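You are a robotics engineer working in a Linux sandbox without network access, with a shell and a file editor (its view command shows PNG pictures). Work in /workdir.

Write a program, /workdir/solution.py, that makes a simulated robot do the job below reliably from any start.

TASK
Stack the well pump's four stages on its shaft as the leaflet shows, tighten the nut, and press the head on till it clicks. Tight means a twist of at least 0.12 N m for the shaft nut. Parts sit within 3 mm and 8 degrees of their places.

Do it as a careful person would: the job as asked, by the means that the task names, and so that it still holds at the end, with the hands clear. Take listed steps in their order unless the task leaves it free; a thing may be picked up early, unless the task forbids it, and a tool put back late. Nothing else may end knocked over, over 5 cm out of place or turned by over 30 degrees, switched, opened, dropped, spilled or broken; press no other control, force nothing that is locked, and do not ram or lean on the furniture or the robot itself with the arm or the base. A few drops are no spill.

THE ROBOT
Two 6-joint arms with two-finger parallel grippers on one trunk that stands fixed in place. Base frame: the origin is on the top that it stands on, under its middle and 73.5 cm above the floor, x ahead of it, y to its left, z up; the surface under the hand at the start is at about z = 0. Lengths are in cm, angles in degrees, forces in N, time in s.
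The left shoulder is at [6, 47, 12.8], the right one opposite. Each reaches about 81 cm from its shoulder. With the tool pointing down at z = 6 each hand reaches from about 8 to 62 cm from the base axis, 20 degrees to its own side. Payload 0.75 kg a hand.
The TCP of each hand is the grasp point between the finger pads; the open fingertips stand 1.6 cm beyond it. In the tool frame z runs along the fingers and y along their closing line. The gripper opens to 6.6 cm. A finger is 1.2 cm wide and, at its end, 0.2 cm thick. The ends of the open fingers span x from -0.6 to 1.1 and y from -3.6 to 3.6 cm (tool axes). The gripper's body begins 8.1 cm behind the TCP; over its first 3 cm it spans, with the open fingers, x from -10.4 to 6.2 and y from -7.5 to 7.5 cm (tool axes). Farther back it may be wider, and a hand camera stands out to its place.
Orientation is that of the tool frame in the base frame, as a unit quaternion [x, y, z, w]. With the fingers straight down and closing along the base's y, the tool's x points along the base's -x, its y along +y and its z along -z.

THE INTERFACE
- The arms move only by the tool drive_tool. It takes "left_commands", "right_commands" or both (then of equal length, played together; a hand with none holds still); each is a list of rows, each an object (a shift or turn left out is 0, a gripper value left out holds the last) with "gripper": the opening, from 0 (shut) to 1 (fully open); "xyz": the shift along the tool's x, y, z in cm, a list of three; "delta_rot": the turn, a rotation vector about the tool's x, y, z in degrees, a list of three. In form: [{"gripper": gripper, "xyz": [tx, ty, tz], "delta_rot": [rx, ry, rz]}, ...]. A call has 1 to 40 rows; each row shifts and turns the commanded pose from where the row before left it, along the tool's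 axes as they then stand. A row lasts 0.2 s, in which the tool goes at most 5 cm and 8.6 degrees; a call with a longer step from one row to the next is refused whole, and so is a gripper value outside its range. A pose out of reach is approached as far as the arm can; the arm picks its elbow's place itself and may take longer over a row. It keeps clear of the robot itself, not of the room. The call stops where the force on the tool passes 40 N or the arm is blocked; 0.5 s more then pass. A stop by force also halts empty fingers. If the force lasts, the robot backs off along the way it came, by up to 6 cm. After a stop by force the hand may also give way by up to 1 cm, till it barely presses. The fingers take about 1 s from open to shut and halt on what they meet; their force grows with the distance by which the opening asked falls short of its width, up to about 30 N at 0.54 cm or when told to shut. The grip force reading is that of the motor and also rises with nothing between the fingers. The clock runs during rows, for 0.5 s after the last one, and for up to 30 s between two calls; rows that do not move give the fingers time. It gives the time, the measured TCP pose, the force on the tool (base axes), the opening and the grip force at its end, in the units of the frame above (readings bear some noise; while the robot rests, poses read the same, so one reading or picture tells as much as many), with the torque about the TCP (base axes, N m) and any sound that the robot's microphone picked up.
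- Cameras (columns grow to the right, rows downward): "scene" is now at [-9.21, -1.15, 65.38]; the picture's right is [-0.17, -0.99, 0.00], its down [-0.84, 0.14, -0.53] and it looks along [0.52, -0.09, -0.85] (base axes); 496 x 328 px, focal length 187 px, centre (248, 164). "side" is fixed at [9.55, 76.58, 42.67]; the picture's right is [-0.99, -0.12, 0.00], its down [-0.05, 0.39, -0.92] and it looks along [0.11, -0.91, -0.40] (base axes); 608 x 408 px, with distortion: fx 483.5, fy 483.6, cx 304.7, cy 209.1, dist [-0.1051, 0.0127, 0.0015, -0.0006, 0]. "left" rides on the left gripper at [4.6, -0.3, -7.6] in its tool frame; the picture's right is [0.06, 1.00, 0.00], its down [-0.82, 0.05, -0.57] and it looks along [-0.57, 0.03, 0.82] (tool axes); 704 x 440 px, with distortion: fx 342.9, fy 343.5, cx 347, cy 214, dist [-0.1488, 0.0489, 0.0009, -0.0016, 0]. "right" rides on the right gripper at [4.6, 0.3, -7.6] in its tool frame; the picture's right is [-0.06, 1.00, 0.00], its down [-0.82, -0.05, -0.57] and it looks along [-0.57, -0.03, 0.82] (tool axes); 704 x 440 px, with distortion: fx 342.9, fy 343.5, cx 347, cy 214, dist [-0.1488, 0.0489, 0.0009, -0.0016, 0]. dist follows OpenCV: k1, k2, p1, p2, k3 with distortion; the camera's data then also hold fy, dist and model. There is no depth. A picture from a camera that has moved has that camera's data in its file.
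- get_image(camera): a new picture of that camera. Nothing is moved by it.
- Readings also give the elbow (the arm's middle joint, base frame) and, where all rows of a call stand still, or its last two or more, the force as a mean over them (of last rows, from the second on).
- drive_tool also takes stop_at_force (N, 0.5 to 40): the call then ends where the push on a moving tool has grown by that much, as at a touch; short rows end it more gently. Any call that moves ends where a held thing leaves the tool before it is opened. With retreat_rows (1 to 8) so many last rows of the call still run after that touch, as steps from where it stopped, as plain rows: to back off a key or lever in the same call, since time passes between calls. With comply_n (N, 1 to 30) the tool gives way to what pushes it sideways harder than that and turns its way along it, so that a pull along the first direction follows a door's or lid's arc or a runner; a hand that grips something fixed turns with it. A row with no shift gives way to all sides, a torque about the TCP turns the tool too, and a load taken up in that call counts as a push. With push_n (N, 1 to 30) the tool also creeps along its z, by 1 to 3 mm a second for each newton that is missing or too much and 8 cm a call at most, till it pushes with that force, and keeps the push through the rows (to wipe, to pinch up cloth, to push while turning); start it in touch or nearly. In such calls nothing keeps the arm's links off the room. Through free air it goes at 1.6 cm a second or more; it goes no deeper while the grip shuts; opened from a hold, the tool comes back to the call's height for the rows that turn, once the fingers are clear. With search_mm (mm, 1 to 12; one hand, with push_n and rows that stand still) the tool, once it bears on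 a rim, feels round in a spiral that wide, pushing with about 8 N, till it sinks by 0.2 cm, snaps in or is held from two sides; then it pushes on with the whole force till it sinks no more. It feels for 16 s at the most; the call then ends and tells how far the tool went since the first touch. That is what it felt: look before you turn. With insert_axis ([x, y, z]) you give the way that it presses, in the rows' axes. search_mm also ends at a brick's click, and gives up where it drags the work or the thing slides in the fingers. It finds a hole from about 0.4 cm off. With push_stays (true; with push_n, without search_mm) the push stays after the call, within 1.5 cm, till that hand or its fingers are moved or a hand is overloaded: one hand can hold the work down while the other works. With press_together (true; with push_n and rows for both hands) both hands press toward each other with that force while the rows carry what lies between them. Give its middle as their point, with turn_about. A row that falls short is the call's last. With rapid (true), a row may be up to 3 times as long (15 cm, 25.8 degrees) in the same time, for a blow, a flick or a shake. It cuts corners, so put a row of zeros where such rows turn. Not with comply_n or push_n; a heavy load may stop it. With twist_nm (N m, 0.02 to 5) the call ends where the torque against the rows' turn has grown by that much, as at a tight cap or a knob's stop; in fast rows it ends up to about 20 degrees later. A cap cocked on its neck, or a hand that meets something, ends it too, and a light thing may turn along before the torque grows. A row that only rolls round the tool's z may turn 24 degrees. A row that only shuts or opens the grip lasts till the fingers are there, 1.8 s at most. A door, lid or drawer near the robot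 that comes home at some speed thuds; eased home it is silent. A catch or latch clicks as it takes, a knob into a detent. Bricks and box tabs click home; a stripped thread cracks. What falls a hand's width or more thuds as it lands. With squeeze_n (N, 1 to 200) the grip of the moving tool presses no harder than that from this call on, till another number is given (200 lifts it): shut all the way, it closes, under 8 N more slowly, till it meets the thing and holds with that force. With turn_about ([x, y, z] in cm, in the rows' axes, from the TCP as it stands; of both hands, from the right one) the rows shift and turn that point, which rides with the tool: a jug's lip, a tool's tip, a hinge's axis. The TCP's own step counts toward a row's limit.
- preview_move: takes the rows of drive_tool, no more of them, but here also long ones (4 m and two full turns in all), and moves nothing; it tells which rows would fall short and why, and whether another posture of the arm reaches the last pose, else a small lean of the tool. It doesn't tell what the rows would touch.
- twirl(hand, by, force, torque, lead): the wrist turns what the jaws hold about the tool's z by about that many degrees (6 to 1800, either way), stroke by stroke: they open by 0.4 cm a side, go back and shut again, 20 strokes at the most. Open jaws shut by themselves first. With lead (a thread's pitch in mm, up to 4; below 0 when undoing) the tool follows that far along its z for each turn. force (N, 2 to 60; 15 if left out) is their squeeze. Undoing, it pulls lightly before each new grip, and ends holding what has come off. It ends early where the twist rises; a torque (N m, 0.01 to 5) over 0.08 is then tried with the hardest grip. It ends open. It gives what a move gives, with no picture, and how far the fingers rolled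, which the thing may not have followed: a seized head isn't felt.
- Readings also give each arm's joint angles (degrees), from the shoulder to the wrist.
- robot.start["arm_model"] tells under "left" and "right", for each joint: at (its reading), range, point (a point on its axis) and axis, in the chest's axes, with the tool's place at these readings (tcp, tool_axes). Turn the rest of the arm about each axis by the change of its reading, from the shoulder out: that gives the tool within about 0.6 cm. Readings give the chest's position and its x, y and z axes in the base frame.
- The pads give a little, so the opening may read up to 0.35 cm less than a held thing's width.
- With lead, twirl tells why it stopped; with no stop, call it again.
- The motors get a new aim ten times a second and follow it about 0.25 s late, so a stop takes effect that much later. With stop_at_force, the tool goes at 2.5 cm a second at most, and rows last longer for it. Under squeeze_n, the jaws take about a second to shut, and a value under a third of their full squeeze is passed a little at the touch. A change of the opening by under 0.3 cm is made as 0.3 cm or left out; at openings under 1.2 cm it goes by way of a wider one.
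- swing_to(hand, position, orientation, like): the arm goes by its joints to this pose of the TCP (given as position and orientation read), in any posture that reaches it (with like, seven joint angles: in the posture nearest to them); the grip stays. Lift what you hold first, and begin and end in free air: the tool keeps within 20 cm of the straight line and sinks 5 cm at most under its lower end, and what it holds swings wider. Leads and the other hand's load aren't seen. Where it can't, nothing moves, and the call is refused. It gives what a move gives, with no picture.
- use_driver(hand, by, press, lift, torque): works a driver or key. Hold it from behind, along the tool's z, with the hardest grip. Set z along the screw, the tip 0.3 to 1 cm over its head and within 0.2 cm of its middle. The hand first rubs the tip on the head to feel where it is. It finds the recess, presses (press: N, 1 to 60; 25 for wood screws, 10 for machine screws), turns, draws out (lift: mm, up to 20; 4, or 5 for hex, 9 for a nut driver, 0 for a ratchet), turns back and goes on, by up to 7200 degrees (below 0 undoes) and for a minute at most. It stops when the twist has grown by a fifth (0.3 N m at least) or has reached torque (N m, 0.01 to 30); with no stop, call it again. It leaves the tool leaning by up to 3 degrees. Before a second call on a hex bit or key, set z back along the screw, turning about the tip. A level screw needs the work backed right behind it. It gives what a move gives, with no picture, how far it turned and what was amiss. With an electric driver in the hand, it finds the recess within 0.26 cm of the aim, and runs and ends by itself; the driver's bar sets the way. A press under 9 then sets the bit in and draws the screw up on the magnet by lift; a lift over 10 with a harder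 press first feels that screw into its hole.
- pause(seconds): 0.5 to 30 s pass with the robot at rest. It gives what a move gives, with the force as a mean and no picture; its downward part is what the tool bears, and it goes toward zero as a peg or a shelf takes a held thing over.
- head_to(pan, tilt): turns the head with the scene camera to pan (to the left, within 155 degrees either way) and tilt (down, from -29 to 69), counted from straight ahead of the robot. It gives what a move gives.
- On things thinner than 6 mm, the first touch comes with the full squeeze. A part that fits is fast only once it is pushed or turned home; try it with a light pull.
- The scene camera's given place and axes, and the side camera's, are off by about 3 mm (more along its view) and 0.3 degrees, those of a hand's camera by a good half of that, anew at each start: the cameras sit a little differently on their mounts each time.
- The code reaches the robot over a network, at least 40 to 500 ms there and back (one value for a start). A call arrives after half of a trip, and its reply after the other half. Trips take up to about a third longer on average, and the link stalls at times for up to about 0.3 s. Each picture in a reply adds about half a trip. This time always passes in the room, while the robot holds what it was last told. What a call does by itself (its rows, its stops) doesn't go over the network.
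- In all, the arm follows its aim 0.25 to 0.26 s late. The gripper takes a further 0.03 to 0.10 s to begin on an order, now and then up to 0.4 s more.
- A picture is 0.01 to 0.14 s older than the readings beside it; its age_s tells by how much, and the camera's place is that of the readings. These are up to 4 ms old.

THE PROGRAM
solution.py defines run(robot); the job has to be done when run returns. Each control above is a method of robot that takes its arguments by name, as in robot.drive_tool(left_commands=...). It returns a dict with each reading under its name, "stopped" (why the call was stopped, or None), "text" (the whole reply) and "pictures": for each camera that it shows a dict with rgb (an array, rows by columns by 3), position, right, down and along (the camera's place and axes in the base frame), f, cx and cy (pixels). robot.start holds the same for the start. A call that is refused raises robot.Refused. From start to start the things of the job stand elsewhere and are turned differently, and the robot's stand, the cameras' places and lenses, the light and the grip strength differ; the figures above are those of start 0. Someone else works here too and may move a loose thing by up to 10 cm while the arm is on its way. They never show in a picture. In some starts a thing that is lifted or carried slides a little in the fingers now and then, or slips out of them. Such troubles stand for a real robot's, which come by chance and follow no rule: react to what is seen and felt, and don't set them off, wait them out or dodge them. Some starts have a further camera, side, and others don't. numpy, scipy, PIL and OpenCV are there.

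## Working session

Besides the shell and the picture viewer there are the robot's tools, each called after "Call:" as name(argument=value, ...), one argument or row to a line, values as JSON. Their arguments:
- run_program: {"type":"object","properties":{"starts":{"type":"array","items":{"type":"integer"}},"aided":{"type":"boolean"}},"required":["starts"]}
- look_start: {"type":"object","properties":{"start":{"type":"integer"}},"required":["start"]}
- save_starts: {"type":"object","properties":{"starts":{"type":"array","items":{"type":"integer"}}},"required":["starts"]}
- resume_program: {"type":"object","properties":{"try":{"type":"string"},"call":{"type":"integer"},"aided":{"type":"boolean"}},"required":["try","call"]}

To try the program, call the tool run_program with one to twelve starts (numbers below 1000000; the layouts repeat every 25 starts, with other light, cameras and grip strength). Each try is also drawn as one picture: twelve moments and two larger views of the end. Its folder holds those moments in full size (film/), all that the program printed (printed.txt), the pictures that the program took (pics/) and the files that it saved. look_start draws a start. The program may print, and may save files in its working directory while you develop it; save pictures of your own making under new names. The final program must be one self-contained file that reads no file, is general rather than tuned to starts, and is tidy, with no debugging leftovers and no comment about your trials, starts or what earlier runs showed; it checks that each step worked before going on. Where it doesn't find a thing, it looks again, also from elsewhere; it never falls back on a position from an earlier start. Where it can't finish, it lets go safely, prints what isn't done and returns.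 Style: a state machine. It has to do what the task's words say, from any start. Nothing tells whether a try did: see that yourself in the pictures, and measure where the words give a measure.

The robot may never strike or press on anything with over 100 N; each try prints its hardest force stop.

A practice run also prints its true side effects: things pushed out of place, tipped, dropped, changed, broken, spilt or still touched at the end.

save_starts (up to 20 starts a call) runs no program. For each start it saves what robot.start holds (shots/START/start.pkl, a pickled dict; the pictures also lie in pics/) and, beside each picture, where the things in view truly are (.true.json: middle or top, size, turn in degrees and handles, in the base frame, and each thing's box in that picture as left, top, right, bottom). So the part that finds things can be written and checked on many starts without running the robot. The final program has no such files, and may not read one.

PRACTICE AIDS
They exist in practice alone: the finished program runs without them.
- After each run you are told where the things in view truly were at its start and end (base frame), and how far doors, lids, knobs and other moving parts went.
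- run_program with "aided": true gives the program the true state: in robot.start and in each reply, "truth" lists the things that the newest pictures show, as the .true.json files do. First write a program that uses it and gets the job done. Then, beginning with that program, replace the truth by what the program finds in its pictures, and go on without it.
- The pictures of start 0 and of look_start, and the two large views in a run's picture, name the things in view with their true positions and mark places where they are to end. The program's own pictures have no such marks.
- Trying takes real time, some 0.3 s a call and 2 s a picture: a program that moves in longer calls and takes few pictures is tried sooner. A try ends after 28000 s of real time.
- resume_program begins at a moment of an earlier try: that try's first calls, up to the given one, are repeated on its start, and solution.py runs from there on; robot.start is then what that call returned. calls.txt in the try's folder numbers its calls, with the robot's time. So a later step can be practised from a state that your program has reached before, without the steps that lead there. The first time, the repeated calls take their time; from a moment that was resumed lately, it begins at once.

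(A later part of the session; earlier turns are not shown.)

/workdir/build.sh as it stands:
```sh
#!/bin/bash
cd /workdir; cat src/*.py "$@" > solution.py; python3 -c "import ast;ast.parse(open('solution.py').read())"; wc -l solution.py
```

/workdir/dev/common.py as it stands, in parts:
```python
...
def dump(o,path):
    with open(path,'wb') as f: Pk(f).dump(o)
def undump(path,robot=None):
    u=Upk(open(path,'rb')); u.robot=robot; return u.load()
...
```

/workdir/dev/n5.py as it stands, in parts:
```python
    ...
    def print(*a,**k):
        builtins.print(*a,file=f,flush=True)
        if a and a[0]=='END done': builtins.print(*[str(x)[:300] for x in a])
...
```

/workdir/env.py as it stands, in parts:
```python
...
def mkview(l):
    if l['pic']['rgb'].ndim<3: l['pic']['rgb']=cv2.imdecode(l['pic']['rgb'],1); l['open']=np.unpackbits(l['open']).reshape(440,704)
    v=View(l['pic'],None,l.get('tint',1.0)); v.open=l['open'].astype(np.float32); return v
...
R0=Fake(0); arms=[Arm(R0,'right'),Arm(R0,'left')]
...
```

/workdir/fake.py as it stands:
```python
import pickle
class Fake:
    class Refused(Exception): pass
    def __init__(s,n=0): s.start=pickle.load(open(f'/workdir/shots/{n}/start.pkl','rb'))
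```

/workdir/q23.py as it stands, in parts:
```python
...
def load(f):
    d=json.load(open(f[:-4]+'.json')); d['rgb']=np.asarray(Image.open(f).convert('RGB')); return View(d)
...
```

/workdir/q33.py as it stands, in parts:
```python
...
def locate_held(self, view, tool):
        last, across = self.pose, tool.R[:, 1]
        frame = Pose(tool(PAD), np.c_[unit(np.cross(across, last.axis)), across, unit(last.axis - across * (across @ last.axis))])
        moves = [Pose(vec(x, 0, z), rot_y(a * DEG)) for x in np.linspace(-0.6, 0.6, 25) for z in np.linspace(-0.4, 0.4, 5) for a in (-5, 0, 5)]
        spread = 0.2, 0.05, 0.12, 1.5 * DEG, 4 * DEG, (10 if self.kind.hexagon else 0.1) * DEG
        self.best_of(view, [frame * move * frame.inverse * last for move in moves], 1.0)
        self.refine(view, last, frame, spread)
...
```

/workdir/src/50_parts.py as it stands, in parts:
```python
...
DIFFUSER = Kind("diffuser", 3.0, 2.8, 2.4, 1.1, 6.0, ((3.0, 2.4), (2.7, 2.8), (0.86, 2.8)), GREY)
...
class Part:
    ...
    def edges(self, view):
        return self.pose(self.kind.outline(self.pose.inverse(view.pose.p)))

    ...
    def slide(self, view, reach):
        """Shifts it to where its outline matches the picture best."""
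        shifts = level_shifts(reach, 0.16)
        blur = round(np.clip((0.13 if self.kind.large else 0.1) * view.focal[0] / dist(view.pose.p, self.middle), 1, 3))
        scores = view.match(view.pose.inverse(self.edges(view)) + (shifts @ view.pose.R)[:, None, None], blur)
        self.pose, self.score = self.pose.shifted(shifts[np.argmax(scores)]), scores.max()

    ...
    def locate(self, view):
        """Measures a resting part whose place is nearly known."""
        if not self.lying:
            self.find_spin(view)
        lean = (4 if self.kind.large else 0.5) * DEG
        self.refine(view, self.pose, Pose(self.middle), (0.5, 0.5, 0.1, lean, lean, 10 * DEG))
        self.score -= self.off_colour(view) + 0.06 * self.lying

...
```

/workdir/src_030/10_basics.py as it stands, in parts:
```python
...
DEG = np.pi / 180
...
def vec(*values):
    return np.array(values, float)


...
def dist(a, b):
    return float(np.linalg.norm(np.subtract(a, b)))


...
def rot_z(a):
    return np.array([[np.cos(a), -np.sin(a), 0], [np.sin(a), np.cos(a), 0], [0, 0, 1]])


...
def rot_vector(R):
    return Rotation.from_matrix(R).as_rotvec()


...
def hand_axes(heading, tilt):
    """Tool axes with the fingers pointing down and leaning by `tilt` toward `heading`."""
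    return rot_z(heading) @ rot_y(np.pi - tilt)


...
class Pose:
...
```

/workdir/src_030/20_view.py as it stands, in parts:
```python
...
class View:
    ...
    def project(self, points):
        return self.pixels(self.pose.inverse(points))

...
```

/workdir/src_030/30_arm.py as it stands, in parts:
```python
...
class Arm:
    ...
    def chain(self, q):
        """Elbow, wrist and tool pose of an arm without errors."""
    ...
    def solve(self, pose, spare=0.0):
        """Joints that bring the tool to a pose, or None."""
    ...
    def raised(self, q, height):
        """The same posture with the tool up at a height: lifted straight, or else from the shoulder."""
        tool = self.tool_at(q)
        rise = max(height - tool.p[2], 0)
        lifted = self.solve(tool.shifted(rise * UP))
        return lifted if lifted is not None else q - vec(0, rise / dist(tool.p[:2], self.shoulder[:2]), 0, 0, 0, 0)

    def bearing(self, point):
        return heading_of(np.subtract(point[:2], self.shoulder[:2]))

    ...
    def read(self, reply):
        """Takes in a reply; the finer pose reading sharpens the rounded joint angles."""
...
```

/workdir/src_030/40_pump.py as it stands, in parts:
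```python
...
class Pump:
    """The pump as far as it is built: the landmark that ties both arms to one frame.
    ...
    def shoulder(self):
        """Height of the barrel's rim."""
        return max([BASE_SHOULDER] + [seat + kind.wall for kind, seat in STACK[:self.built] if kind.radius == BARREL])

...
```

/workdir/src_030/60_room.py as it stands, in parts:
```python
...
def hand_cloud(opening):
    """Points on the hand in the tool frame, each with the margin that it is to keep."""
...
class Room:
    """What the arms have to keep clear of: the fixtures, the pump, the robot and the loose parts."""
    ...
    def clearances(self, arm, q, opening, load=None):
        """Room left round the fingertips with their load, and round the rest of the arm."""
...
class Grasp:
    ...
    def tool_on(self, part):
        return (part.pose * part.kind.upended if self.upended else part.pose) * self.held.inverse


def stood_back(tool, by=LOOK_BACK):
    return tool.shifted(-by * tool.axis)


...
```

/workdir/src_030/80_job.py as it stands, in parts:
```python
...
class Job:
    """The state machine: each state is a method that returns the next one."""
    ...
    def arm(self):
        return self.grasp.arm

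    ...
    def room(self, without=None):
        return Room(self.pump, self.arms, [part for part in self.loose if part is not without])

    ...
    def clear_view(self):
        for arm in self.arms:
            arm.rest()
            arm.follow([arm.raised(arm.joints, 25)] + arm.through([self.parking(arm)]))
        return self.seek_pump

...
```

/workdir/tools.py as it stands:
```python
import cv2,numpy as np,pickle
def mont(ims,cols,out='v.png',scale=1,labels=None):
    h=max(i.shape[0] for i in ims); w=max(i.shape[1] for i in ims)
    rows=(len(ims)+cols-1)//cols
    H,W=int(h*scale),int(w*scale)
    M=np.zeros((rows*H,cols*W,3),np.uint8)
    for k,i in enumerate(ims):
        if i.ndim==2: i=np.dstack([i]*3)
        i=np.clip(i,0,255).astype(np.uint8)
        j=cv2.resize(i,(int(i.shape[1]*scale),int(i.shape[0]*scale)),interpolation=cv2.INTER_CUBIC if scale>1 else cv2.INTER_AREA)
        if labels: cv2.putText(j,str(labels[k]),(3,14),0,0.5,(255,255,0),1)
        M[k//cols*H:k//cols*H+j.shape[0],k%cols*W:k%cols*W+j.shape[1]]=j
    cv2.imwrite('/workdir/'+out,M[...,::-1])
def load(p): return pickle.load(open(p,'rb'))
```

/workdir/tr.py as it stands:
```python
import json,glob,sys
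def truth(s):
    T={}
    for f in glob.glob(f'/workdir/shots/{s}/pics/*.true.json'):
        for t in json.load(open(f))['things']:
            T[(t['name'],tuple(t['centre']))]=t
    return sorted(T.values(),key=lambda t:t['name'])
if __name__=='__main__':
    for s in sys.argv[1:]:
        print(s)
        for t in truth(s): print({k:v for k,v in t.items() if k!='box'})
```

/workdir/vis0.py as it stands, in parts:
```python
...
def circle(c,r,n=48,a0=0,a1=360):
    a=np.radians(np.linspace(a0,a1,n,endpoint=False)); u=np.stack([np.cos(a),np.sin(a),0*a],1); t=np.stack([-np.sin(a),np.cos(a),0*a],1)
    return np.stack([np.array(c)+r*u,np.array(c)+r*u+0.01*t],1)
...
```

View /workdir/v.png

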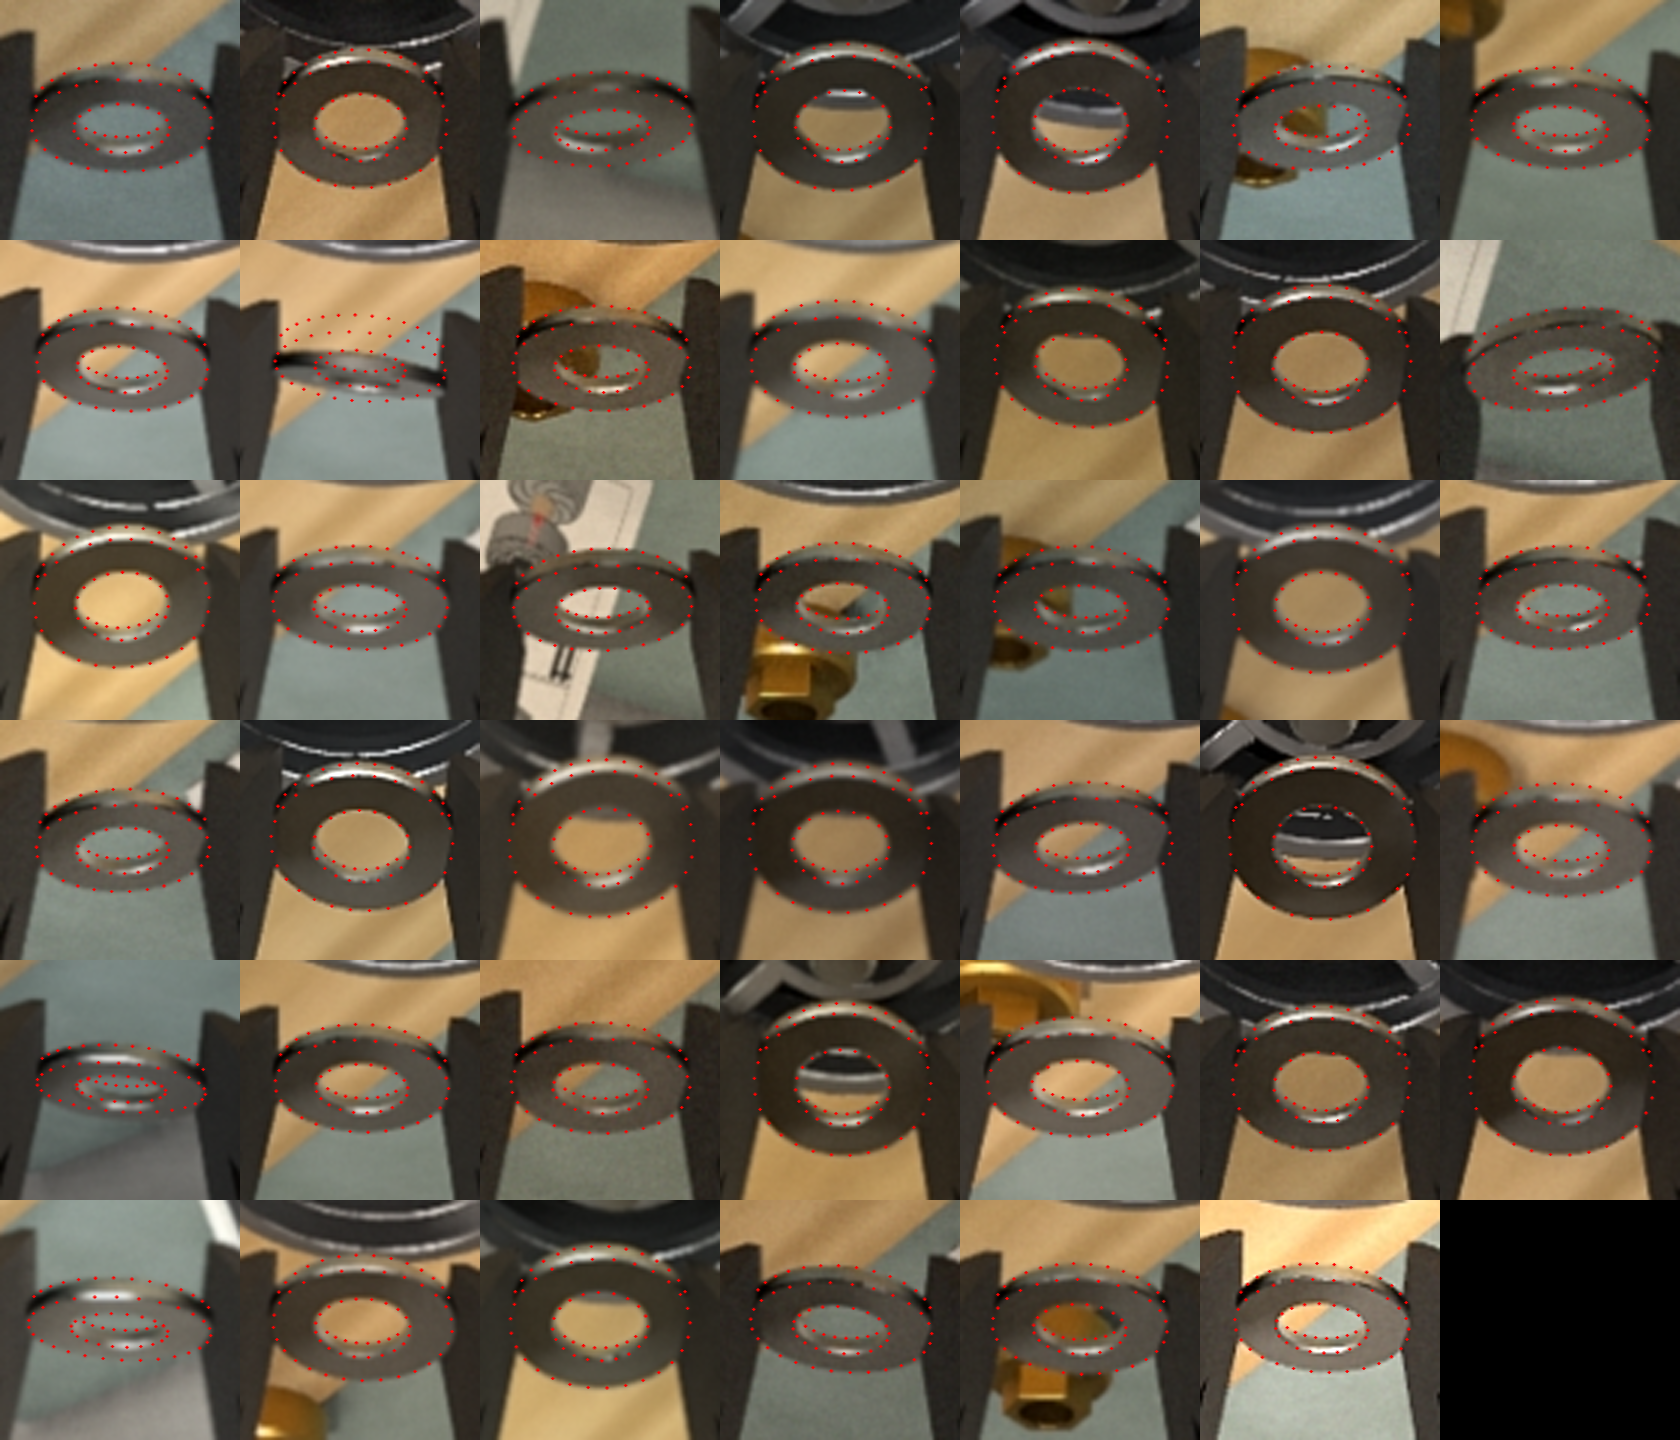

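```bash
cd /workdir && awk '/choose 11/{f=1} /choose 12/{f=0} f' runs/030_start314/log.txt | cut -c1-200 | head -70; echo ------306;  awk '/choose 12/{f=1} /carry 12/{f=0} f' runs/030_start306/log.txt | cut -c1-200 | head -50; echo -----318; awk '/tighten 15/{f=1} /choose 16/{f=0} f' runs/030_start318/log.txt | cut -c1-170 | head -50
```

```text
[375] t=0 real=1315 choose 11
[376] t=797 real=1323 inspect 11
    examine dif(16.1,-34.2,1.4)0.61 -> dif(16.5,-34.1,2.0)0.61 
   diffuser right mid [ 16.52 -34.08   1.97] yaw -2 lean 14.7 sc 0.61 tooltilt 0
[378] t=0 real=1328 pick 11
   !call 380 drive_tool None | t: 806.6 left_position: [29.62, 50.72, 25.28] left_orientation: [-0.093, 0.996, -0.014, 0.001] left_ft_force: [1.9, 0.1, -0.3] lef | ["right hand out of reach, approache
Step 12, diffuser: the fingers met something beside it
   open 6.57 force 0.0 pad in part [0.  0.  1.1]
[380] t=807 real=1333 recover 11
[384] t=813 real=1339 survey 11
    spi(49.5,-30.0,2.4)0.76 nut(20.1,-27.3,2.0)0.84 busL(16.6,14.0,0.8)0.65 hea(36.1,-48.6,3.1)0.70 dif(16.6,-34.2,2.0)0.57 was(32.3,16.9,2.1)0.90 looks 30
[386] t=0 real=1343 choose 11
[386] t=0 real=1344 inspect 11
    examine dif(16.6,-34.2,2.0)0.57 -> dif(16.5,-34.1,2.0)0.62 
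   diffuser right mid [ 16.46 -34.06   1.97] yaw -2 lean 13.1 sc 0.62 tooltilt 28
[388] t=0 real=1352 pick 11
   open 5.85 force 30.3 pad in part [-0.54 -0.13  1.39]
[397] t=840 real=1372 carry 11
[398] t=848 real=1388 line_up 11
Step 12, diffuser: it is not in the fingers as it was
   diffuser right mid [ 36.08 -13.86  21.38] yaw -150 lean 7.9 sc 0.31 tooltilt 29 axis [0. 0. 0.] pad [-0.54 -0.13  1.39]
[399] t=0 real=1391 recover 11
    follow 11 True [0.01 0.06] yaw -0.0
[404] t=0 real=1415 carry 11
[406] t=873 real=1430 line_up 11
Step 12, diffuser: it is not in the fingers as it was
   diffuser right mid [ 35.73 -14.43  21.7 ] yaw -150 lean 5.6 sc 0.22 tooltilt 29 axis [0. 0. 0.] pad [-0.54 -0.13  1.39]
[407] t=0 real=1432 recover 11
    follow 11 True [0.06 0.04] yaw -0.0
[412] t=0 real=1452 put_back 11
   !call 416 drive_tool None | t: 904.7 left_position: [29.54, 50.69, 25.1] left_orientation: [-0.093, 0.996, -0.013, -0.002] left_ft_force: [2.0, -1.0, 0.4] lef | ["right hand out of reach, approache
[419] t=910 real=1481 survey 11
    spi(49.5,-30.0,2.4)0.76 nut(20.1,-27.3,2.0)0.84 busL(16.6,14.0,0.8)0.65 hea(36.1,-48.6,3.1)0.70 dif(15.4,-34.1,1.4)0.54 was(32.3,16.9,2.1)0.90 looks 31
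[421] t=0 real=1488 choose 11
[421] t=0 real=1488 inspect 11
    before rest: M [-0.09, 0.04, 0.04] F [0.5, 0.4, 1.3] q5 -160.7 6.61
Step 12, diffuser: the right arm did not get where it was sent
   diffuser right mid [ 15.38 -34.09   1.37] yaw -1 lean 0.6 sc 0.54 tooltilt 22
[423] t=924 real=1495 recover 11
[427] t=930 real=1499 survey 11
    spi(49.5,-30.0,2.4)0.76 nut(20.1,-27.3,2.0)0.84 busL(16.6,14.0,0.8)0.65 hea(36.1,-48.6,3.1)0.70 dif(15.5,-34.3,1.3)0.55 was(32.3,16.9,2.1)0.90 looks 32
[429] t=0 real=1505 choose 11
[429] t=0 real=1506 inspect 11
    examine dif(15.5,-34.3,1.3)0.55 -> dif(15.4,-34.0,1.3)0.69 
   diffuser right mid [ 15.45 -33.99   1.29] yaw -2 lean 0.4 sc 0.69 tooltilt 22
[431] t=0 real=1514 pick 11
   open 5.85 force 29.9 pad in part [0.   0.   1.05]
[435] t=953 real=1525 carry 11
[436] t=962 real=1535 line_up 11
   diffuser right mid [ 35.17 -14.69  22.25] yaw -150 lean 1.4 sc 0.57 tooltilt 23 axis [0. 0. 0.] pad [ 0.02 -0.    1.13]
[437] t=0 real=1537 lower 11
    g [-0.1  -0.05 19.16] 5.89
    g [-0.03 -0.03 17.66] 5.89
    g [-0.04 -0.02 16.6 ] 5.89
    g [-0.08 -0.   15.58] 5.89
    g [ 0.04 -0.01 13.55] 5.89
    g [ 0.19  0.2  12.26] 5.85
[445] t=977 real=1569 release 11
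[448] t=982 real=1597 check 11
    follow 1.5 True [0.07 0.04] yaw -0.3
   diffuser right mid [ 35.39 -14.52  13.69] yaw 3 lean 0.9 sc 0.54 tooltilt 23 rise -0.11
[449] t=0 real=1599 next_part 11
------306
[378] t=0 real=1140 choose 12
[379] t=690 real=1145 inspect 12
    examine bus(19.6,43.9,2.0)0.66 -> bus(19.5,44.0,1.9)0.81 
   bush left mid [19.48 44.01  1.88] yaw -1 lean 0.2 sc 0.81 tooltilt 32
[381] t=0 real=1152 pick 12
   !call 382 drive_tool None | t: 698.5 left_position: [19.72, 41.87, 4.86] left_orientation: [0.828, -0.495, -0.235, -0.123] left_ft_force: [2.3, -2.6, -2.0] le | ["left hand out of reach, approached
   !call 385 drive_tool None | t: 701.8 left_position: [19.47, 42.76, 3.73] left_orientation: [0.827, -0.498, -0.232, -0.122] left_ft_force: [0.8, -0.5, 1.9] lef | ["left hand out of reach, approached
Step 13, bush: the fingers met something beside it
   open 2.88 force 0.1 pad in part [-0.09  0.16  0.6 ]
[385] t=702 real=1158 recover 12
[389] t=707 real=1163 survey 12
    examine bus(19.5,43.9,2.0)0.80 -> bus(19.5,43.9,2.0)0.70 
    nut(19.7,3.7,1.9)0.90 bus(19.5,43.9,2.0)0.70 spi(45.5,-3.9,2.5)0.71 hea(41.8,-22.1,3.3)0.68 was(32.2,36.7,2.1)0.92 spaL(19.3,-2.4,2.0)0.37 looks 30
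[393] t=0 real=1174 choose 12
[393] t=0 real=1175 inspect 12
    examine bus(19.5,43.9,2.0)0.70 -> bus(19.4,43.8,1.8)0.70 
   bush left mid [19.43 43.81  1.84] yaw -1 lean 0.2 sc 0.70 tooltilt 36
[395] t=0 real=1185 pick 12
   !call 396 drive_tool None | t: 725.8 left_position: [20.95, 44.71, 5.67] left_orientation: [0.883, 0.365, -0.262, 0.135] left_ft_force: [0.0, 0.2, 1.8] left_m | ["left hand out of reach, approached
Step 13, bush: the fingers met something beside it
   open 2.88 force 0.0 pad in part [-0.15 -0.15  0.6 ]
[400] t=731 real=1193 recover 12
[404] t=736 real=1198 survey 12
    before rest: M [0.08, 0.08, -0.03] F [1.3, -0.7, 2.0] q5 28.8 6.59
Step 13, bush: the left arm did not get where it was sent
    nut(19.7,3.7,1.9)0.90 spi(45.5,-3.9,2.5)0.71 hea(41.8,-22.1,3.3)0.68 was(32.2,36.7,2.1)0.92 spaL(19.3,-2.4,2.0)0.37 looks 30
[406] t=741 real=1205 recover 12
[406] t=741 real=1205 survey 12
    examine bus(19.5,44.0,2.0)0.73 -> bus(19.5,43.9,2.0)0.67 
    nut(19.7,3.7,1.9)0.90 bus(19.5,43.9,2.0)0.67 spi(45.5,-3.9,2.5)0.71 hea(41.8,-22.1,3.3)0.68 was(32.2,36.7,2.1)0.92 spaL(19.3,-2.4,2.0)0.37 spaL(25.3,29.6,2.6)0.33 looks 32
[410] t=0 real=1215 choose 12
[410] t=0 real=1216 inspect 12
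    examine bus(19.5,43.9,2.0)0.67 -> bus(19.5,43.9,2.0)0.64 
   bush left mid [19.55 43.95  1.98] yaw -0 lean 0.0 sc 0.64 tooltilt -20
[412] t=0 real=1222 pick 12
   open 1.69 force 30.7 pad in part [-0.1   0.03  0.71]
-----318
[486] t=0 real=2180 tighten 15
    roll [-0.02  0.02 18.21] q5 116 1.5 15.7 [0.01, 0.07, 0.0]
    roll [ 0.02 -0.05 17.71] q5 115 1.5 12.7 [-0.25, 0.19, 0.0]
    roll [ 0.02 -0.02 17.87] q5 115 1.5 12.7 [-0.25, 0.22, 0.04]
    roll [ 0.02 -0.04 18.3 ] q5 116 1.47 12.7 [0.04, -0.1, 0.0]
    roll [ 0.01 -0.01 18.26] q5 115 1.47 12.9 [-0.21, 0.11, -0.02]
    roll [-0.02 -0.03 18.45] q5 115 1.44 11.5 [-0.2, 0.09, 0.05]
    roll [-0.01  0.03 18.3 ] q5 115 1.47 12.4 [-0.13, 0.1, 0.05]
    roll [-0.03  0.11 17.7 ] q5 115 1.47 11.4 [0.06, 0.01, 0.0]
    before rest: M [-0.13, 0.04, -0.04] F [-0.4, 0.6, 1.7] q5 -124.4 2.49
Step 16, nut: the right arm did not get where it was sent
[521] t=1154 real=2691 recover 15
[525] t=1160 real=2698 check 15
    follow 1.5 True [0.09 0.12] yaw -0.1
    follow 11 True [0.11 0.13] yaw -0.1
   nut right mid [35.29 -0.2  17.77] yaw -1 lean 2.2 sc 0.80 tooltilt 20 rise -0.03
[528] t=0 real=2706 tighten 15
   !call 533 drive_tool stopped in row 4 (left hand): the torque grew by the amount asked; the commanded pose is now the measured one | t: 1182.2 left_position: [34.93, -
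    before rest: M [0.09, 0.12, -0.11] F [-0.6, 0.3, -1.3] q5 -104.2 1.5
    roll [-0.03 -0.24 17.15] q5 -104 1.5 13.2 [-0.05, 0.04, -0.01]
[534] t=1184 real=2755 release 15
[537] t=1189 real=2779 check 15
    follow 1.5 True [0.18 0.13] yaw 1.0
   nut left mid [35.37 -0.23 17.86] yaw 45 lean 2.1 sc 0.66 tooltilt 20 rise 0.06
[538] t=0 real=2781 torque_up 15
    push [  0.8  -1.3 -10. ] [-0.16 -0.36 16.77] lean 21.3 
   !call 545 drive_tool stopped in row 4 (left hand): the torque grew by the amount asked; the commanded pose is now the measured one | t: 1203.4 left_position: [35.34, 0
    before rest: M [0.18, 0.09, 0.03] F [-3.6, 4.2, -5.7] q5 -98.9 1.47
    roll [ 0.28  0.15 17.39] q5 -99 1.47 32.8 [0.13, 0.07, 0.11]
    push [  0.8  -1.3 -10. ] [-0.16 -0.39 16.71] lean 21.4 
[551] t=1218 real=2942 check 15
    follow 1.5 True [0.22 0.11] yaw 1.1
   nut left mid [35.42 -0.23 17.71] yaw 50 lean 1.3 sc 0.68 tooltilt 20 rise -0.09
[552] t=0 real=2944 torque_up 15
    push [  0.8  -1.3 -10. ] [-0.16 -0.37 16.84] lean 21.9 
   !call 561 drive_tool stopped in row 4 (left hand): the torque grew by the amount asked; the commanded pose is now the measured one | t: 1235.5 left_position: [35.33, 0
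    before rest: M [0.2, 0.16, 0.05] F [-2.6, 4.6, 0.6] q5 -102.7 1.47
    roll [ 0.25  0.21 17.4 ] q5 -103 1.47 33.5 [0.07, 0.13, 0.1]
[565] t=1242 real=3035 check 15
    follow 1.5 True [0.2  0.14] yaw 1.2
   nut left mid [35.39 -0.22 17.8 ] yaw 50 lean 1.5 sc 0.70 tooltilt 20 rise -0.00
[566] t=0 real=3037 next_part 15
    follow 11 True [0.17 0.07] yaw 0.1
```

```bash
cd /workdir && grep -c "out of reach, appr" runs/0[23][0349]_*/log.txt | grep -v ":0"; ls runs/030_start306 | head -20; grep -h "out of reach" runs/030_start306/calls.txt runs/030_start314/calls.txt | cut -c1-500 | head; sed -n 380,390p runs/030_start306/calls.txt | cut -c1-300
```

```text
runs/030_start306/log.txt:3
runs/030_start314/log.txt:2
calls.txt
ck_0031_survey_0.pkl
ck_0092_choose_0.pkl
ck_0094_pick_0.pkl
ck_0100_lower_0.pkl
ck_0125_choose_1.pkl
ck_0128_pick_1.pkl
ck_0134_lower_1.pkl
ck_0150_choose_2.pkl
ck_0152_pick_2.pkl
ck_0158_lower_2.pkl
ck_0174_choose_3.pkl
ck_0176_pick_3.pkl
ck_0183_lower_3.pkl
ck_0198_choose_4.pkl
ck_0200_pick_4.pkl
ck_0207_lower_4.pkl
ck_0222_choose_5.pkl
ck_0225_pick_5.pkl
ck_0231_lower_5.pkl
380 694.7 s drive_tool
381 694.8 s get_image
382 698.5 s drive_tool
383 699.5 s drive_tool
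384 700.4 s drive_tool
385 701.8 s drive_tool
386 703.0 s drive_tool
387 703.8 s drive_tool
388 704.7 s drive_tool
389 706.9 s drive_tool
390 711.5 s drive_tool
```

```bash
cd /workdir && cat > q34.py <<'E'
exec(open('/workdir/env.py').read())
for f in sorted(glob.glob('runs/030_start306/ck_*_pick_12.pkl')+glob.glob('runs/030_start314/ck_*_pick_11.pkl')):
    job,name,n=undump(f,R0); a=job.arm; tool=job.grasp.tool_on(job.part)
    for t in (stood_back(tool),tool):
        q=a.solve(t); e,w,T=a.chain(q)
        print('RES',f[9:],(q/DEG).round(),'wrist r %.1f z %.1f'%(dist(w[:2],a.shoulder[:2]),w[2]),'tcp',(rot_z(-q[0])@(T.p-a.shoulder*vec(1,1,0))).round(1),'room',np.round(job.room(job.part).clearances(a,q,job.grasp.opening),1))
E
python3 q34.py 2>&1 | tail -20; cat dev/n5.py; python3 -c "
import pickle;d=pickle.load(open('shots/0/start.pkl','rb'));print(d['arm_model']['left'])"
```

```text
RES start306/ck_0381_pick_12.pkl [ -37.   -9.  138.   11.   80. -159.] wrist r 24.6 z 24.4 tcp [15.3  3.7  7.2] room [2.9 2. ]
RES start306/ck_0381_pick_12.pkl [ -34.   -6.  146.   13.   68. -160.] wrist r 22.2 z 20.2 tcp [13.1  4.2  2.9] room [0.2 0.4]
RES start306/ck_0395_pick_12.pkl [ 18.  -7. 138. -17.  80. 162.] wrist r 24.9 z 23.3 tcp [14.9 -5.9  7.1] room [2.7 2. ]
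RES start306/ck_0395_pick_12.pkl [ 14.  -4. 146. -20.  69. 163.] wrist r 22.3 z 19.3 tcp [12.7 -6.4  3. ] room [0.2 0.2]
RES start306/ck_0412_pick_12.pkl [-14. -15. 139.  -1.  75.   3.] wrist r 22.7 z 26.6 tcp [16.3 -0.4  7.7] room [4.1 2. ]
RES start306/ck_0412_pick_12.pkl [-13. -11. 147.  -1.  63.   3.] wrist r 21.0 z 22.0 tcp [14.6 -0.4  3.1] room [0.4 2. ]
RES start314/ck_0378_pick_11.pkl [ 71. -38. 153. -13.  63.  49.] wrist r 13.4 z 27.6 tcp [14.6 -4.1  8.1] room [2.3 0.2]
RES start314/ck_0378_pick_11.pkl [ 66. -29. 159. -16.  47.  50.] wrist r 13.7 z 22.8 tcp [15.3 -4.1  3.3] room [1.1 0.3]
RES start314/ck_0388_pick_11.pkl [  42.  -17.  139.    8.   74. -154.] wrist r 22.5 z 27.5 tcp [17.3  2.5  8.4] room [4.1 2. ]
RES start314/ck_0388_pick_11.pkl [  43.  -12.  146.    8.   62. -154.] wrist r 21.2 z 22.7 tcp [16.1  2.6  3.5] room [1.3 0.9]
RES start314/ck_0431_pick_11.pkl [  37.  -12.  138.   12.   75. -161.] wrist r 23.9 z 25.8 tcp [17.   4.1  7.6] room [3.7 2. ]
RES start314/ck_0431_pick_11.pkl [  39.   -8.  145.   14.   63. -162.] wrist r 22.1 z 21.2 tcp [15.4  4.2  2.9] room [0.8 1. ]
def run(robot):
    global print
    import builtins
    f=open('log.txt','w')
    def print(*a,**k):
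        builtins.print(*a,file=f,flush=True)
        if a and a[0]=='END done': builtins.print(*[str(x)[:300] for x in a])
    job=Job(Proxy(robot)); job.done=15; job.sought=[NUT]
    def stop(j,n):
        if n in('torque_up','next_part','tighten'): print('   TRUTH',near_truth(j,j.part.middle))
        return n=='next_part'
    dev_loop(job,job.clear_view,stop)
{'at': [50.17, 5.63, 0.0, 81.93, 0.08, 93.24, 49.93], 'range': [[-175.0, 175.0], [-104.0, 70.0], [0.0, 0.0], [2.0, 178.0], [-175.0, 175.0], [-105.0, 126.0], [-175.0, 175.0]], 'point': [[6.0, 47.0, -4.8], [6.0, 47.0, 0.0], [6.0, 47.0, 0.0], [11.68, 40.19, 29.28], [24.48, 24.84, 30.13], [30.88, 17.17, 30.55], [30.77, 17.27, 20.08]], 'axis': [[0.0, 0.0, -1.0], [0.768, 0.6405, 0.0], [0.0, 0.0, 0.0], [0.768, 0.6405, 0.0], [-0.6399, 0.7673, -0.0426], [0.768, 0.6404, -0.0014], [0.01, -0.0099, 0.9999]], 'slides': [False, False, False, False, False, False, False], 'tcp': [30.68, 17.37, 10.58], 'tool_axes': [[-1.0, 0.0035, 0.0093], [0.0036, 0.9999, 0.0099], [-0.0092, 0.0099, -0.9999]]}
```

```bash
cd /workdir && cat > dev/p1.py <<'E'
def run(robot):
    job=Job(robot); job.clear_view(); arm=job.arms[1]; rng=np.random.default_rng(1); out=[]
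    print(os.getcwd())
    while len(out)<700:
        if len(out)%7<5: r=rng.uniform(10,24); b=rng.uniform(-80,10)*DEG; p=arm.shoulder*vec(1,1,0)+rot_z(b)@vec(r,0,0)
        else: p=vec(rng.uniform(8,22),rng.uniform(-10,25),0)
        p[2]=rng.choice([3,3,3,8,14,24])
        T=Pose(p,hand_axes(arm.bearing(p)+rng.uniform(-165,165)*DEG,rng.uniform(-45,50)*DEG)); q=arm.solve(T)
        if q is None: continue
        qs=list(np.linspace(arm.aim,arm.raised(q,22),7)[1:])+list(np.linspace(arm.raised(q,22),q,4)[1:])
        rows=[]; last=arm.chain(arm.aim)[2]
        for a in qs:
            P=arm.chain(a)[2]; s=last.inverse*P; last=P
            rows.append({"xyz":s.p.round(5).tolist(),"delta_rot":(rot_vector(s.R)/DEG).round(5).tolist()})
        try: r=robot.preview_move(left_commands=rows); t=r['text']
        except robot.Refused as e: t='REFUSED '+str(e)
        out.append((q,t))
    pickle.dump(out,open('prev.pkl','wb')); print(list(r.keys()))
E
./build.sh dev/common.py dev/p1.py
```

```text
2031 solution.py
```

Call:
run_program(
  starts=[0],
)

```text
start 0: the program ran to its end; ended at 67 s after 704 calls; force stops 0; side effects: none; picture: runs/031_start0/film.png
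truly, at the start (base frame, cm): stage impeller middle [25.2, 4.0, 2.4], turned -90.0 degrees; steel spacer middle [46.8, -2.2, 1.8], turned -55.0 degrees; stage diffuser middle [15.7, -31.3, 2.0], turned 87.0 degrees; stage impeller middle [25.2, 13.2, 2.4], turned -78.0 degrees; steel spacer middle [45.4, 10.1, 1.8], turned -84.0 degrees; stage diffuser middle [20.9, -15.3, 2.6], turned -47.0 degrees; stage impeller middle [34.4, 4.0, 2.4], turned -66.0 degrees; steel spacer middle [44.7, -7.5, 1.8], turned 57.0 degrees; stage diffuser middle [34.5, -38.9, 2.6], turned -98.0 degrees; stage impeller middle [34.4, 13.2, 2.4], turned -54.0 degrees; steel spacer middle [47.7, 21.4, 1.8], turned 51.0 degrees; stage diffuser middle [46.6, -43.0, 2.6], turned 53.0 degrees; bronze bush middle [15.8, 21.6, 0.8], turned -61.0 degrees; bearing spider middle [47.1, -21.1, 2.5], turned -9.0 degrees; shaft washer middle [32.2, 21.5, 2.1], turned -90.0 degrees; shaft nut middle [24.9, -24.2, 2.0], turned -24.0 degrees
truly, at the end (base frame, cm): stage impeller middle [25.2, 4.0, 2.4], turned -90.0 degrees; steel spacer middle [46.8, -2.2, 1.8], turned -55.0 degrees; stage diffuser middle [15.7, -31.3, 2.0], turned 87.0 degrees; stage impeller middle [25.2, 13.2, 2.4], turned -78.0 degrees; steel spacer middle [45.4, 10.1, 1.8], turned -84.0 degrees; stage diffuser middle [20.9, -15.3, 2.6], turned -47.0 degrees; stage impeller middle [34.4, 4.0, 2.4], turned -66.0 degrees; steel spacer middle [44.7, -7.5, 1.8], turned 57.0 degrees; stage diffuser middle [34.5, -38.9, 2.6], turned -98.0 degrees; stage impeller middle [34.4, 13.2, 2.4], turned -54.0 degrees; steel spacer middle [47.7, 21.4, 1.8], turned 51.0 degrees; stage diffuser middle [46.6, -43.0, 2.6], turned 53.0 degrees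; bronze bush middle [15.8, 21.6, 0.8], turned -61.0 degrees; bearing spider middle [47.1, -21.1, 2.5], turned -9.0 degrees; shaft washer middle [32.2, 21.5, 2.1], turned -90.0 degrees; shaft nut middle [24.9, -24.2, 2.0], turned -24.0 degrees
    before rest: M [0.03, 0.02, -0.03] F [-0.3, 0.3, -0.5] q5 53.1 6.59
    before rest: M [0.04, 0.03, 0.01] F [0.4, 0.4, 0.2] q5 -49.9 6.59
/workdir/runs/031_start0
['stopped', 'text', 'every row is in reach', 'pictures']
```

```bash
cd /workdir && cat > q35.py <<'E'
exec(open('/workdir/env.py').read())
import re
D=pickle.load(open('runs/031_start0/prev.pkl','rb')); arm=arms[1]
pump=Pump(Pose(vec(135.2,0,0)),Pose(vec(155,0,0))); room=Room(pump,arms,[])
C=collections.Counter(re.sub(r'-?[\d.]+','#',t)[:230] for q,t in D)
for t,c in C.most_common(6): print('RES',c,t.replace('\n',' | '))
rows=[]
for q,t in D:
    bad='every row is in reach' not in t
    e,w,T=arm.chain(q); tips,body=room.clearances(arm,q,6.6); cl=hand_cloud(6.6); P=T(cl[:,:3])
    own=np.hypot(*(P-arm.shoulder)[:,:2].T); 
    rows.append((bad,min(tips,body),*(q/DEG),dist(w[:2],arm.shoulder[:2]),w[2],dist(T.p[:2],arm.shoulder[:2]),T.p[2],own.min(),np.hypot(*P[:,:2].T).min()))
R=np.array(rows); ok=R[:,1]>0
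print('RES',len(R),R[:,0].sum(),ok.sum(),R[ok,0].sum()); 
for r,(q,t) in sorted(zip(R[ok&(R[:,0]>0)].tolist(),[d for d,o in zip(D,ok&(R[:,0]>0)) if o]),key=lambda x:-x[0][1])[:40]: print('RES',np.round(r[1:],1),re.findall(r'rows? [\d, to]+|by [\d.]+ cm',t)[:3])
E
python3 q35.py 2>&1 | cut -c1-260 | tail -50
```

```text
RES 569 every row is in reach
RES 46 left hand would fall short: row # (row #: the arm would meet the robot's body; short by # cm and # degrees; no clear posture reaches the last pose from here)
RES 42 left hand would fall short: row # (row #: the arm would meet the robot's body; short by # cm and # degrees; no clear posture reaches the last pose from here; it does with the tool turned by [#, #, #] degrees about the base axes)
RES 39 left hand would fall short: row #, # (row #: the arm would meet the robot's body; short by # cm and # degrees; no clear posture reaches the last pose from here)
RES 2 left hand would fall short: row #, #, # (row #: the arm would meet the robot's body; short by # cm and # degrees; no clear posture reaches the last pose from here; it does with the tool turned by [#, #, #] degrees about the base a
RES 1 left hand would fall short: row # (row #: the arm would meet the robot's body; short by # cm and # degrees; another posture of the arm reaches the last pose)
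RES 700 131.0 481 1.0
RES [  0.1 -43.6  -1.6 142.5 -10.7  71.3 -12.4  24.   19.7  14.1   3.   11.1  29.9] ['row 9 ', 'row 9', 'by 2.3 cm']
```

```bash
cd /workdir && cat > q36.py <<'E'
exec(open('/workdir/env.py').read())
D=pickle.load(open('runs/031_start0/prev.pkl','rb')); arm=arms[1]
pump=Pump(Pose(vec(135.2,0,0)),Pose(vec(155,0,0))); room=Room(pump,arms,[])
S=[]
for q,t in D:
    T=arm.chain(q)[2]; cl=hand_cloud(6.6); P=T(cl[:,:3]); rel=P-arm.shoulder*vec(1,1,0)
    near=dist(T.p[:2],arm.shoulder[:2])<dist(T.p[:2],(0,0))+8 and dist(T.p[:2],arm.shoulder[:2])<24.1
    S.append(('every row' not in t,near,rel,P,cl[:,3],q))
def cyl(P,r,h): s=np.hypot(*P[:,:2].T)-r; a=P[:,2]-h; return np.hypot(np.maximum(s,0),np.maximum(a,0))+np.minimum(np.maximum(s,a),0)
def box(P,r,h): b=np.abs(P[:,:2])-r; s=np.hypot(*np.maximum(b,0).T)+np.minimum(b.max(1),0); a=P[:,2]-h; return np.hypot(np.maximum(s,0),np.maximum(a,0))+np.minimum(np.maximum(s,a),0)
N=[s for s in S if s[1]]; y=np.array([s[0] for s in N]); print('RES',len(N),y.sum())
res=[]
for f in (cyl,box):
  for r1 in np.arange(7,13,.5):
    for h1 in (2,4,6,8,10):
      g1=np.array([(f(s[2],r1,h1)-s[4]).min() for s in N])
      for r2,h2 in ((0,0),(6,19),(7,19),(8,19),(9,19)):
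        g=np.minimum(g1,[(cyl(s[2],r2,h2)-s[4]).min() for s in N]) if r2 else g1
        res.append((((g>0)&y).sum(),((g<0)&~y).sum(),f.__name__,r1,h1,r2))
for r in sorted(res,key=lambda r:3*r[0]+r[1])[:8]: print('RES',r)
print('RES now',[r for r in res if r[2:]==('cyl',11,8,8)])
N=[s for s in S if not s[1]]; y=np.array([s[0] for s in N]); g=np.array([(cyl(s[3],6.5,70)-s[4]).min() for s in N]); print('RES trunk',len(N),y.sum(),np.sort(g[y])[-5:],np.sort(g[~y])[:5])
for f in sorted(glob.glob('runs/030_start306/ck_*_pick_12.pkl')+glob.glob('runs/030_start314/ck_*_pick_11.pkl')):
    job,name,n=undump(f,R0); a=job.arm; q=a.solve(job.grasp.tool_on(job.part)); P=a.chain(q)[2](cl[:,:3])-a.shoulder*vec(1,1,0)
    print('RES',f[9:],[round((g(P,r,h)-cl[:,3]).min(),1) for g,r,h in ((cyl,11,8),(cyl,8,19),(box,9,6),(box,10,4))],(a.errors[:6]/DEG).round(1),a.errors[6:9].round(1))
E
python3 q36.py 2>&1 | cut -c1-260 | tail -30
```

```text
RES 502 122
RES (np.int64(1), np.int64(9), 'cyl', np.float64(11.0), 8, 0)
RES (np.int64(0), np.int64(20), 'cyl', np.float64(11.5), 8, 0)
RES (np.int64(1), np.int64(18), 'cyl', np.float64(11.0), 8, 6)
RES (np.int64(6), np.int64(5), 'cyl', np.float64(10.5), 8, 0)
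RES (np.int64(3), np.int64(14), 'cyl', np.float64(10.5), 8, 6)
RES (np.int64(1), np.int64(21), 'cyl', np.float64(10.5), 10, 0)
RES (np.int64(4), np.int64(16), 'cyl', np.float64(10.0), 10, 0)
RES (np.int64(0), np.int64(29), 'cyl', np.float64(11.5), 8, 6)
RES now [(np.int64(1), np.int64(40), 'cyl', np.float64(11.0), 8, 8)]
RES trunk 198 9 [-6.72229735 -6.56188374 -6.19091151 -5.80452849 -5.28125974] [-6.99515047 -6.80074709 -6.160358   -5.3587839  -5.10305889]
RES start306/ck_0381_pick_12.pkl [np.float64(-0.7), np.float64(0.2), np.float64(-0.4), np.float64(-0.8)] [-0.6  0.1 -0.2  1.5  1.3 -1.8] [ 0.4  0.1 -0.1]
RES start306/ck_0395_pick_12.pkl [np.float64(-1.1), np.float64(1.0), np.float64(1.0), np.float64(0.3)] [-0.6  0.1 -0.2  1.5  1.3 -1.8] [ 0.4  0.1 -0.1]
RES start306/ck_0412_pick_12.pkl [np.float64(2.7), np.float64(2.3), np.float64(2.7), np.float64(1.8)] [-0.6  0.1 -0.2  1.5  1.3 -1.8] [ 0.4  0.1 -0.1]
RES start314/ck_0378_pick_11.pkl [np.float64(-0.2), np.float64(0.6), np.float64(0.2), np.float64(0.3)] [ 0.7 -0.1  0.  -2.7 -0.2  1.4] [-0.   0.6 -0.2]
RES start314/ck_0388_pick_11.pkl [np.float64(1.2), np.float64(0.5), np.float64(0.9), np.float64(0.0)] [ 0.7 -0.1  0.  -2.7 -0.2  1.4] [-0.   0.6 -0.2]
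RES start314/ck_0431_pick_11.pkl [np.float64(0.9), np.float64(0.6), np.float64(0.4), np.float64(-0.7)] [ 0.7 -0.1  0.  -2.7 -0.2  1.4] [-0.   0.6 -0.2]
```

```bash
cd /workdir && cat > q37.py <<'E'
exec(open('/workdir/env.py').read())
from PIL import Image
L=undump('runs/030_start314/log.pkl'); ims=[]
ls=[l for l in L if l['done']==11 and l['state'] in('inspect','line_up')]
for l in ls[1:4]+ls[-1:]:
    v=mkview(l)
    if l['state']=='line_up': P=Part(DIFFUSER,l['tool']*l['held']); P.locate_held(v,l['tool'])
    else: P=Part(DIFFUSER,l['part'].pose); P.slide(v,1); P.locate(v)
    im=v.rgb.copy()
    for p in v.project(P.edges(v)[:,0]): cv2.circle(im,tuple(int(x) for x in p),1,(255,0,0),-1)
    ims.append(im); print('RES',l['n'],l['state'],P.score,P.lean/DEG)
Image.fromarray(np.concatenate([np.concatenate(ims[:2],1),np.concatenate(ims[2:],1)],0)).save('v.png')
E
python3 q37.py 2>&1 | tail -4
```

```text
RES 388 inspect 0.5049949162442919 16.89934299015547
RES 399 line_up 0.313282506219272 7.920985818878148
RES 407 line_up 0.22351358967221543 5.633626007667955
RES 437 line_up 0.572074082520631 1.3903955377882273
```

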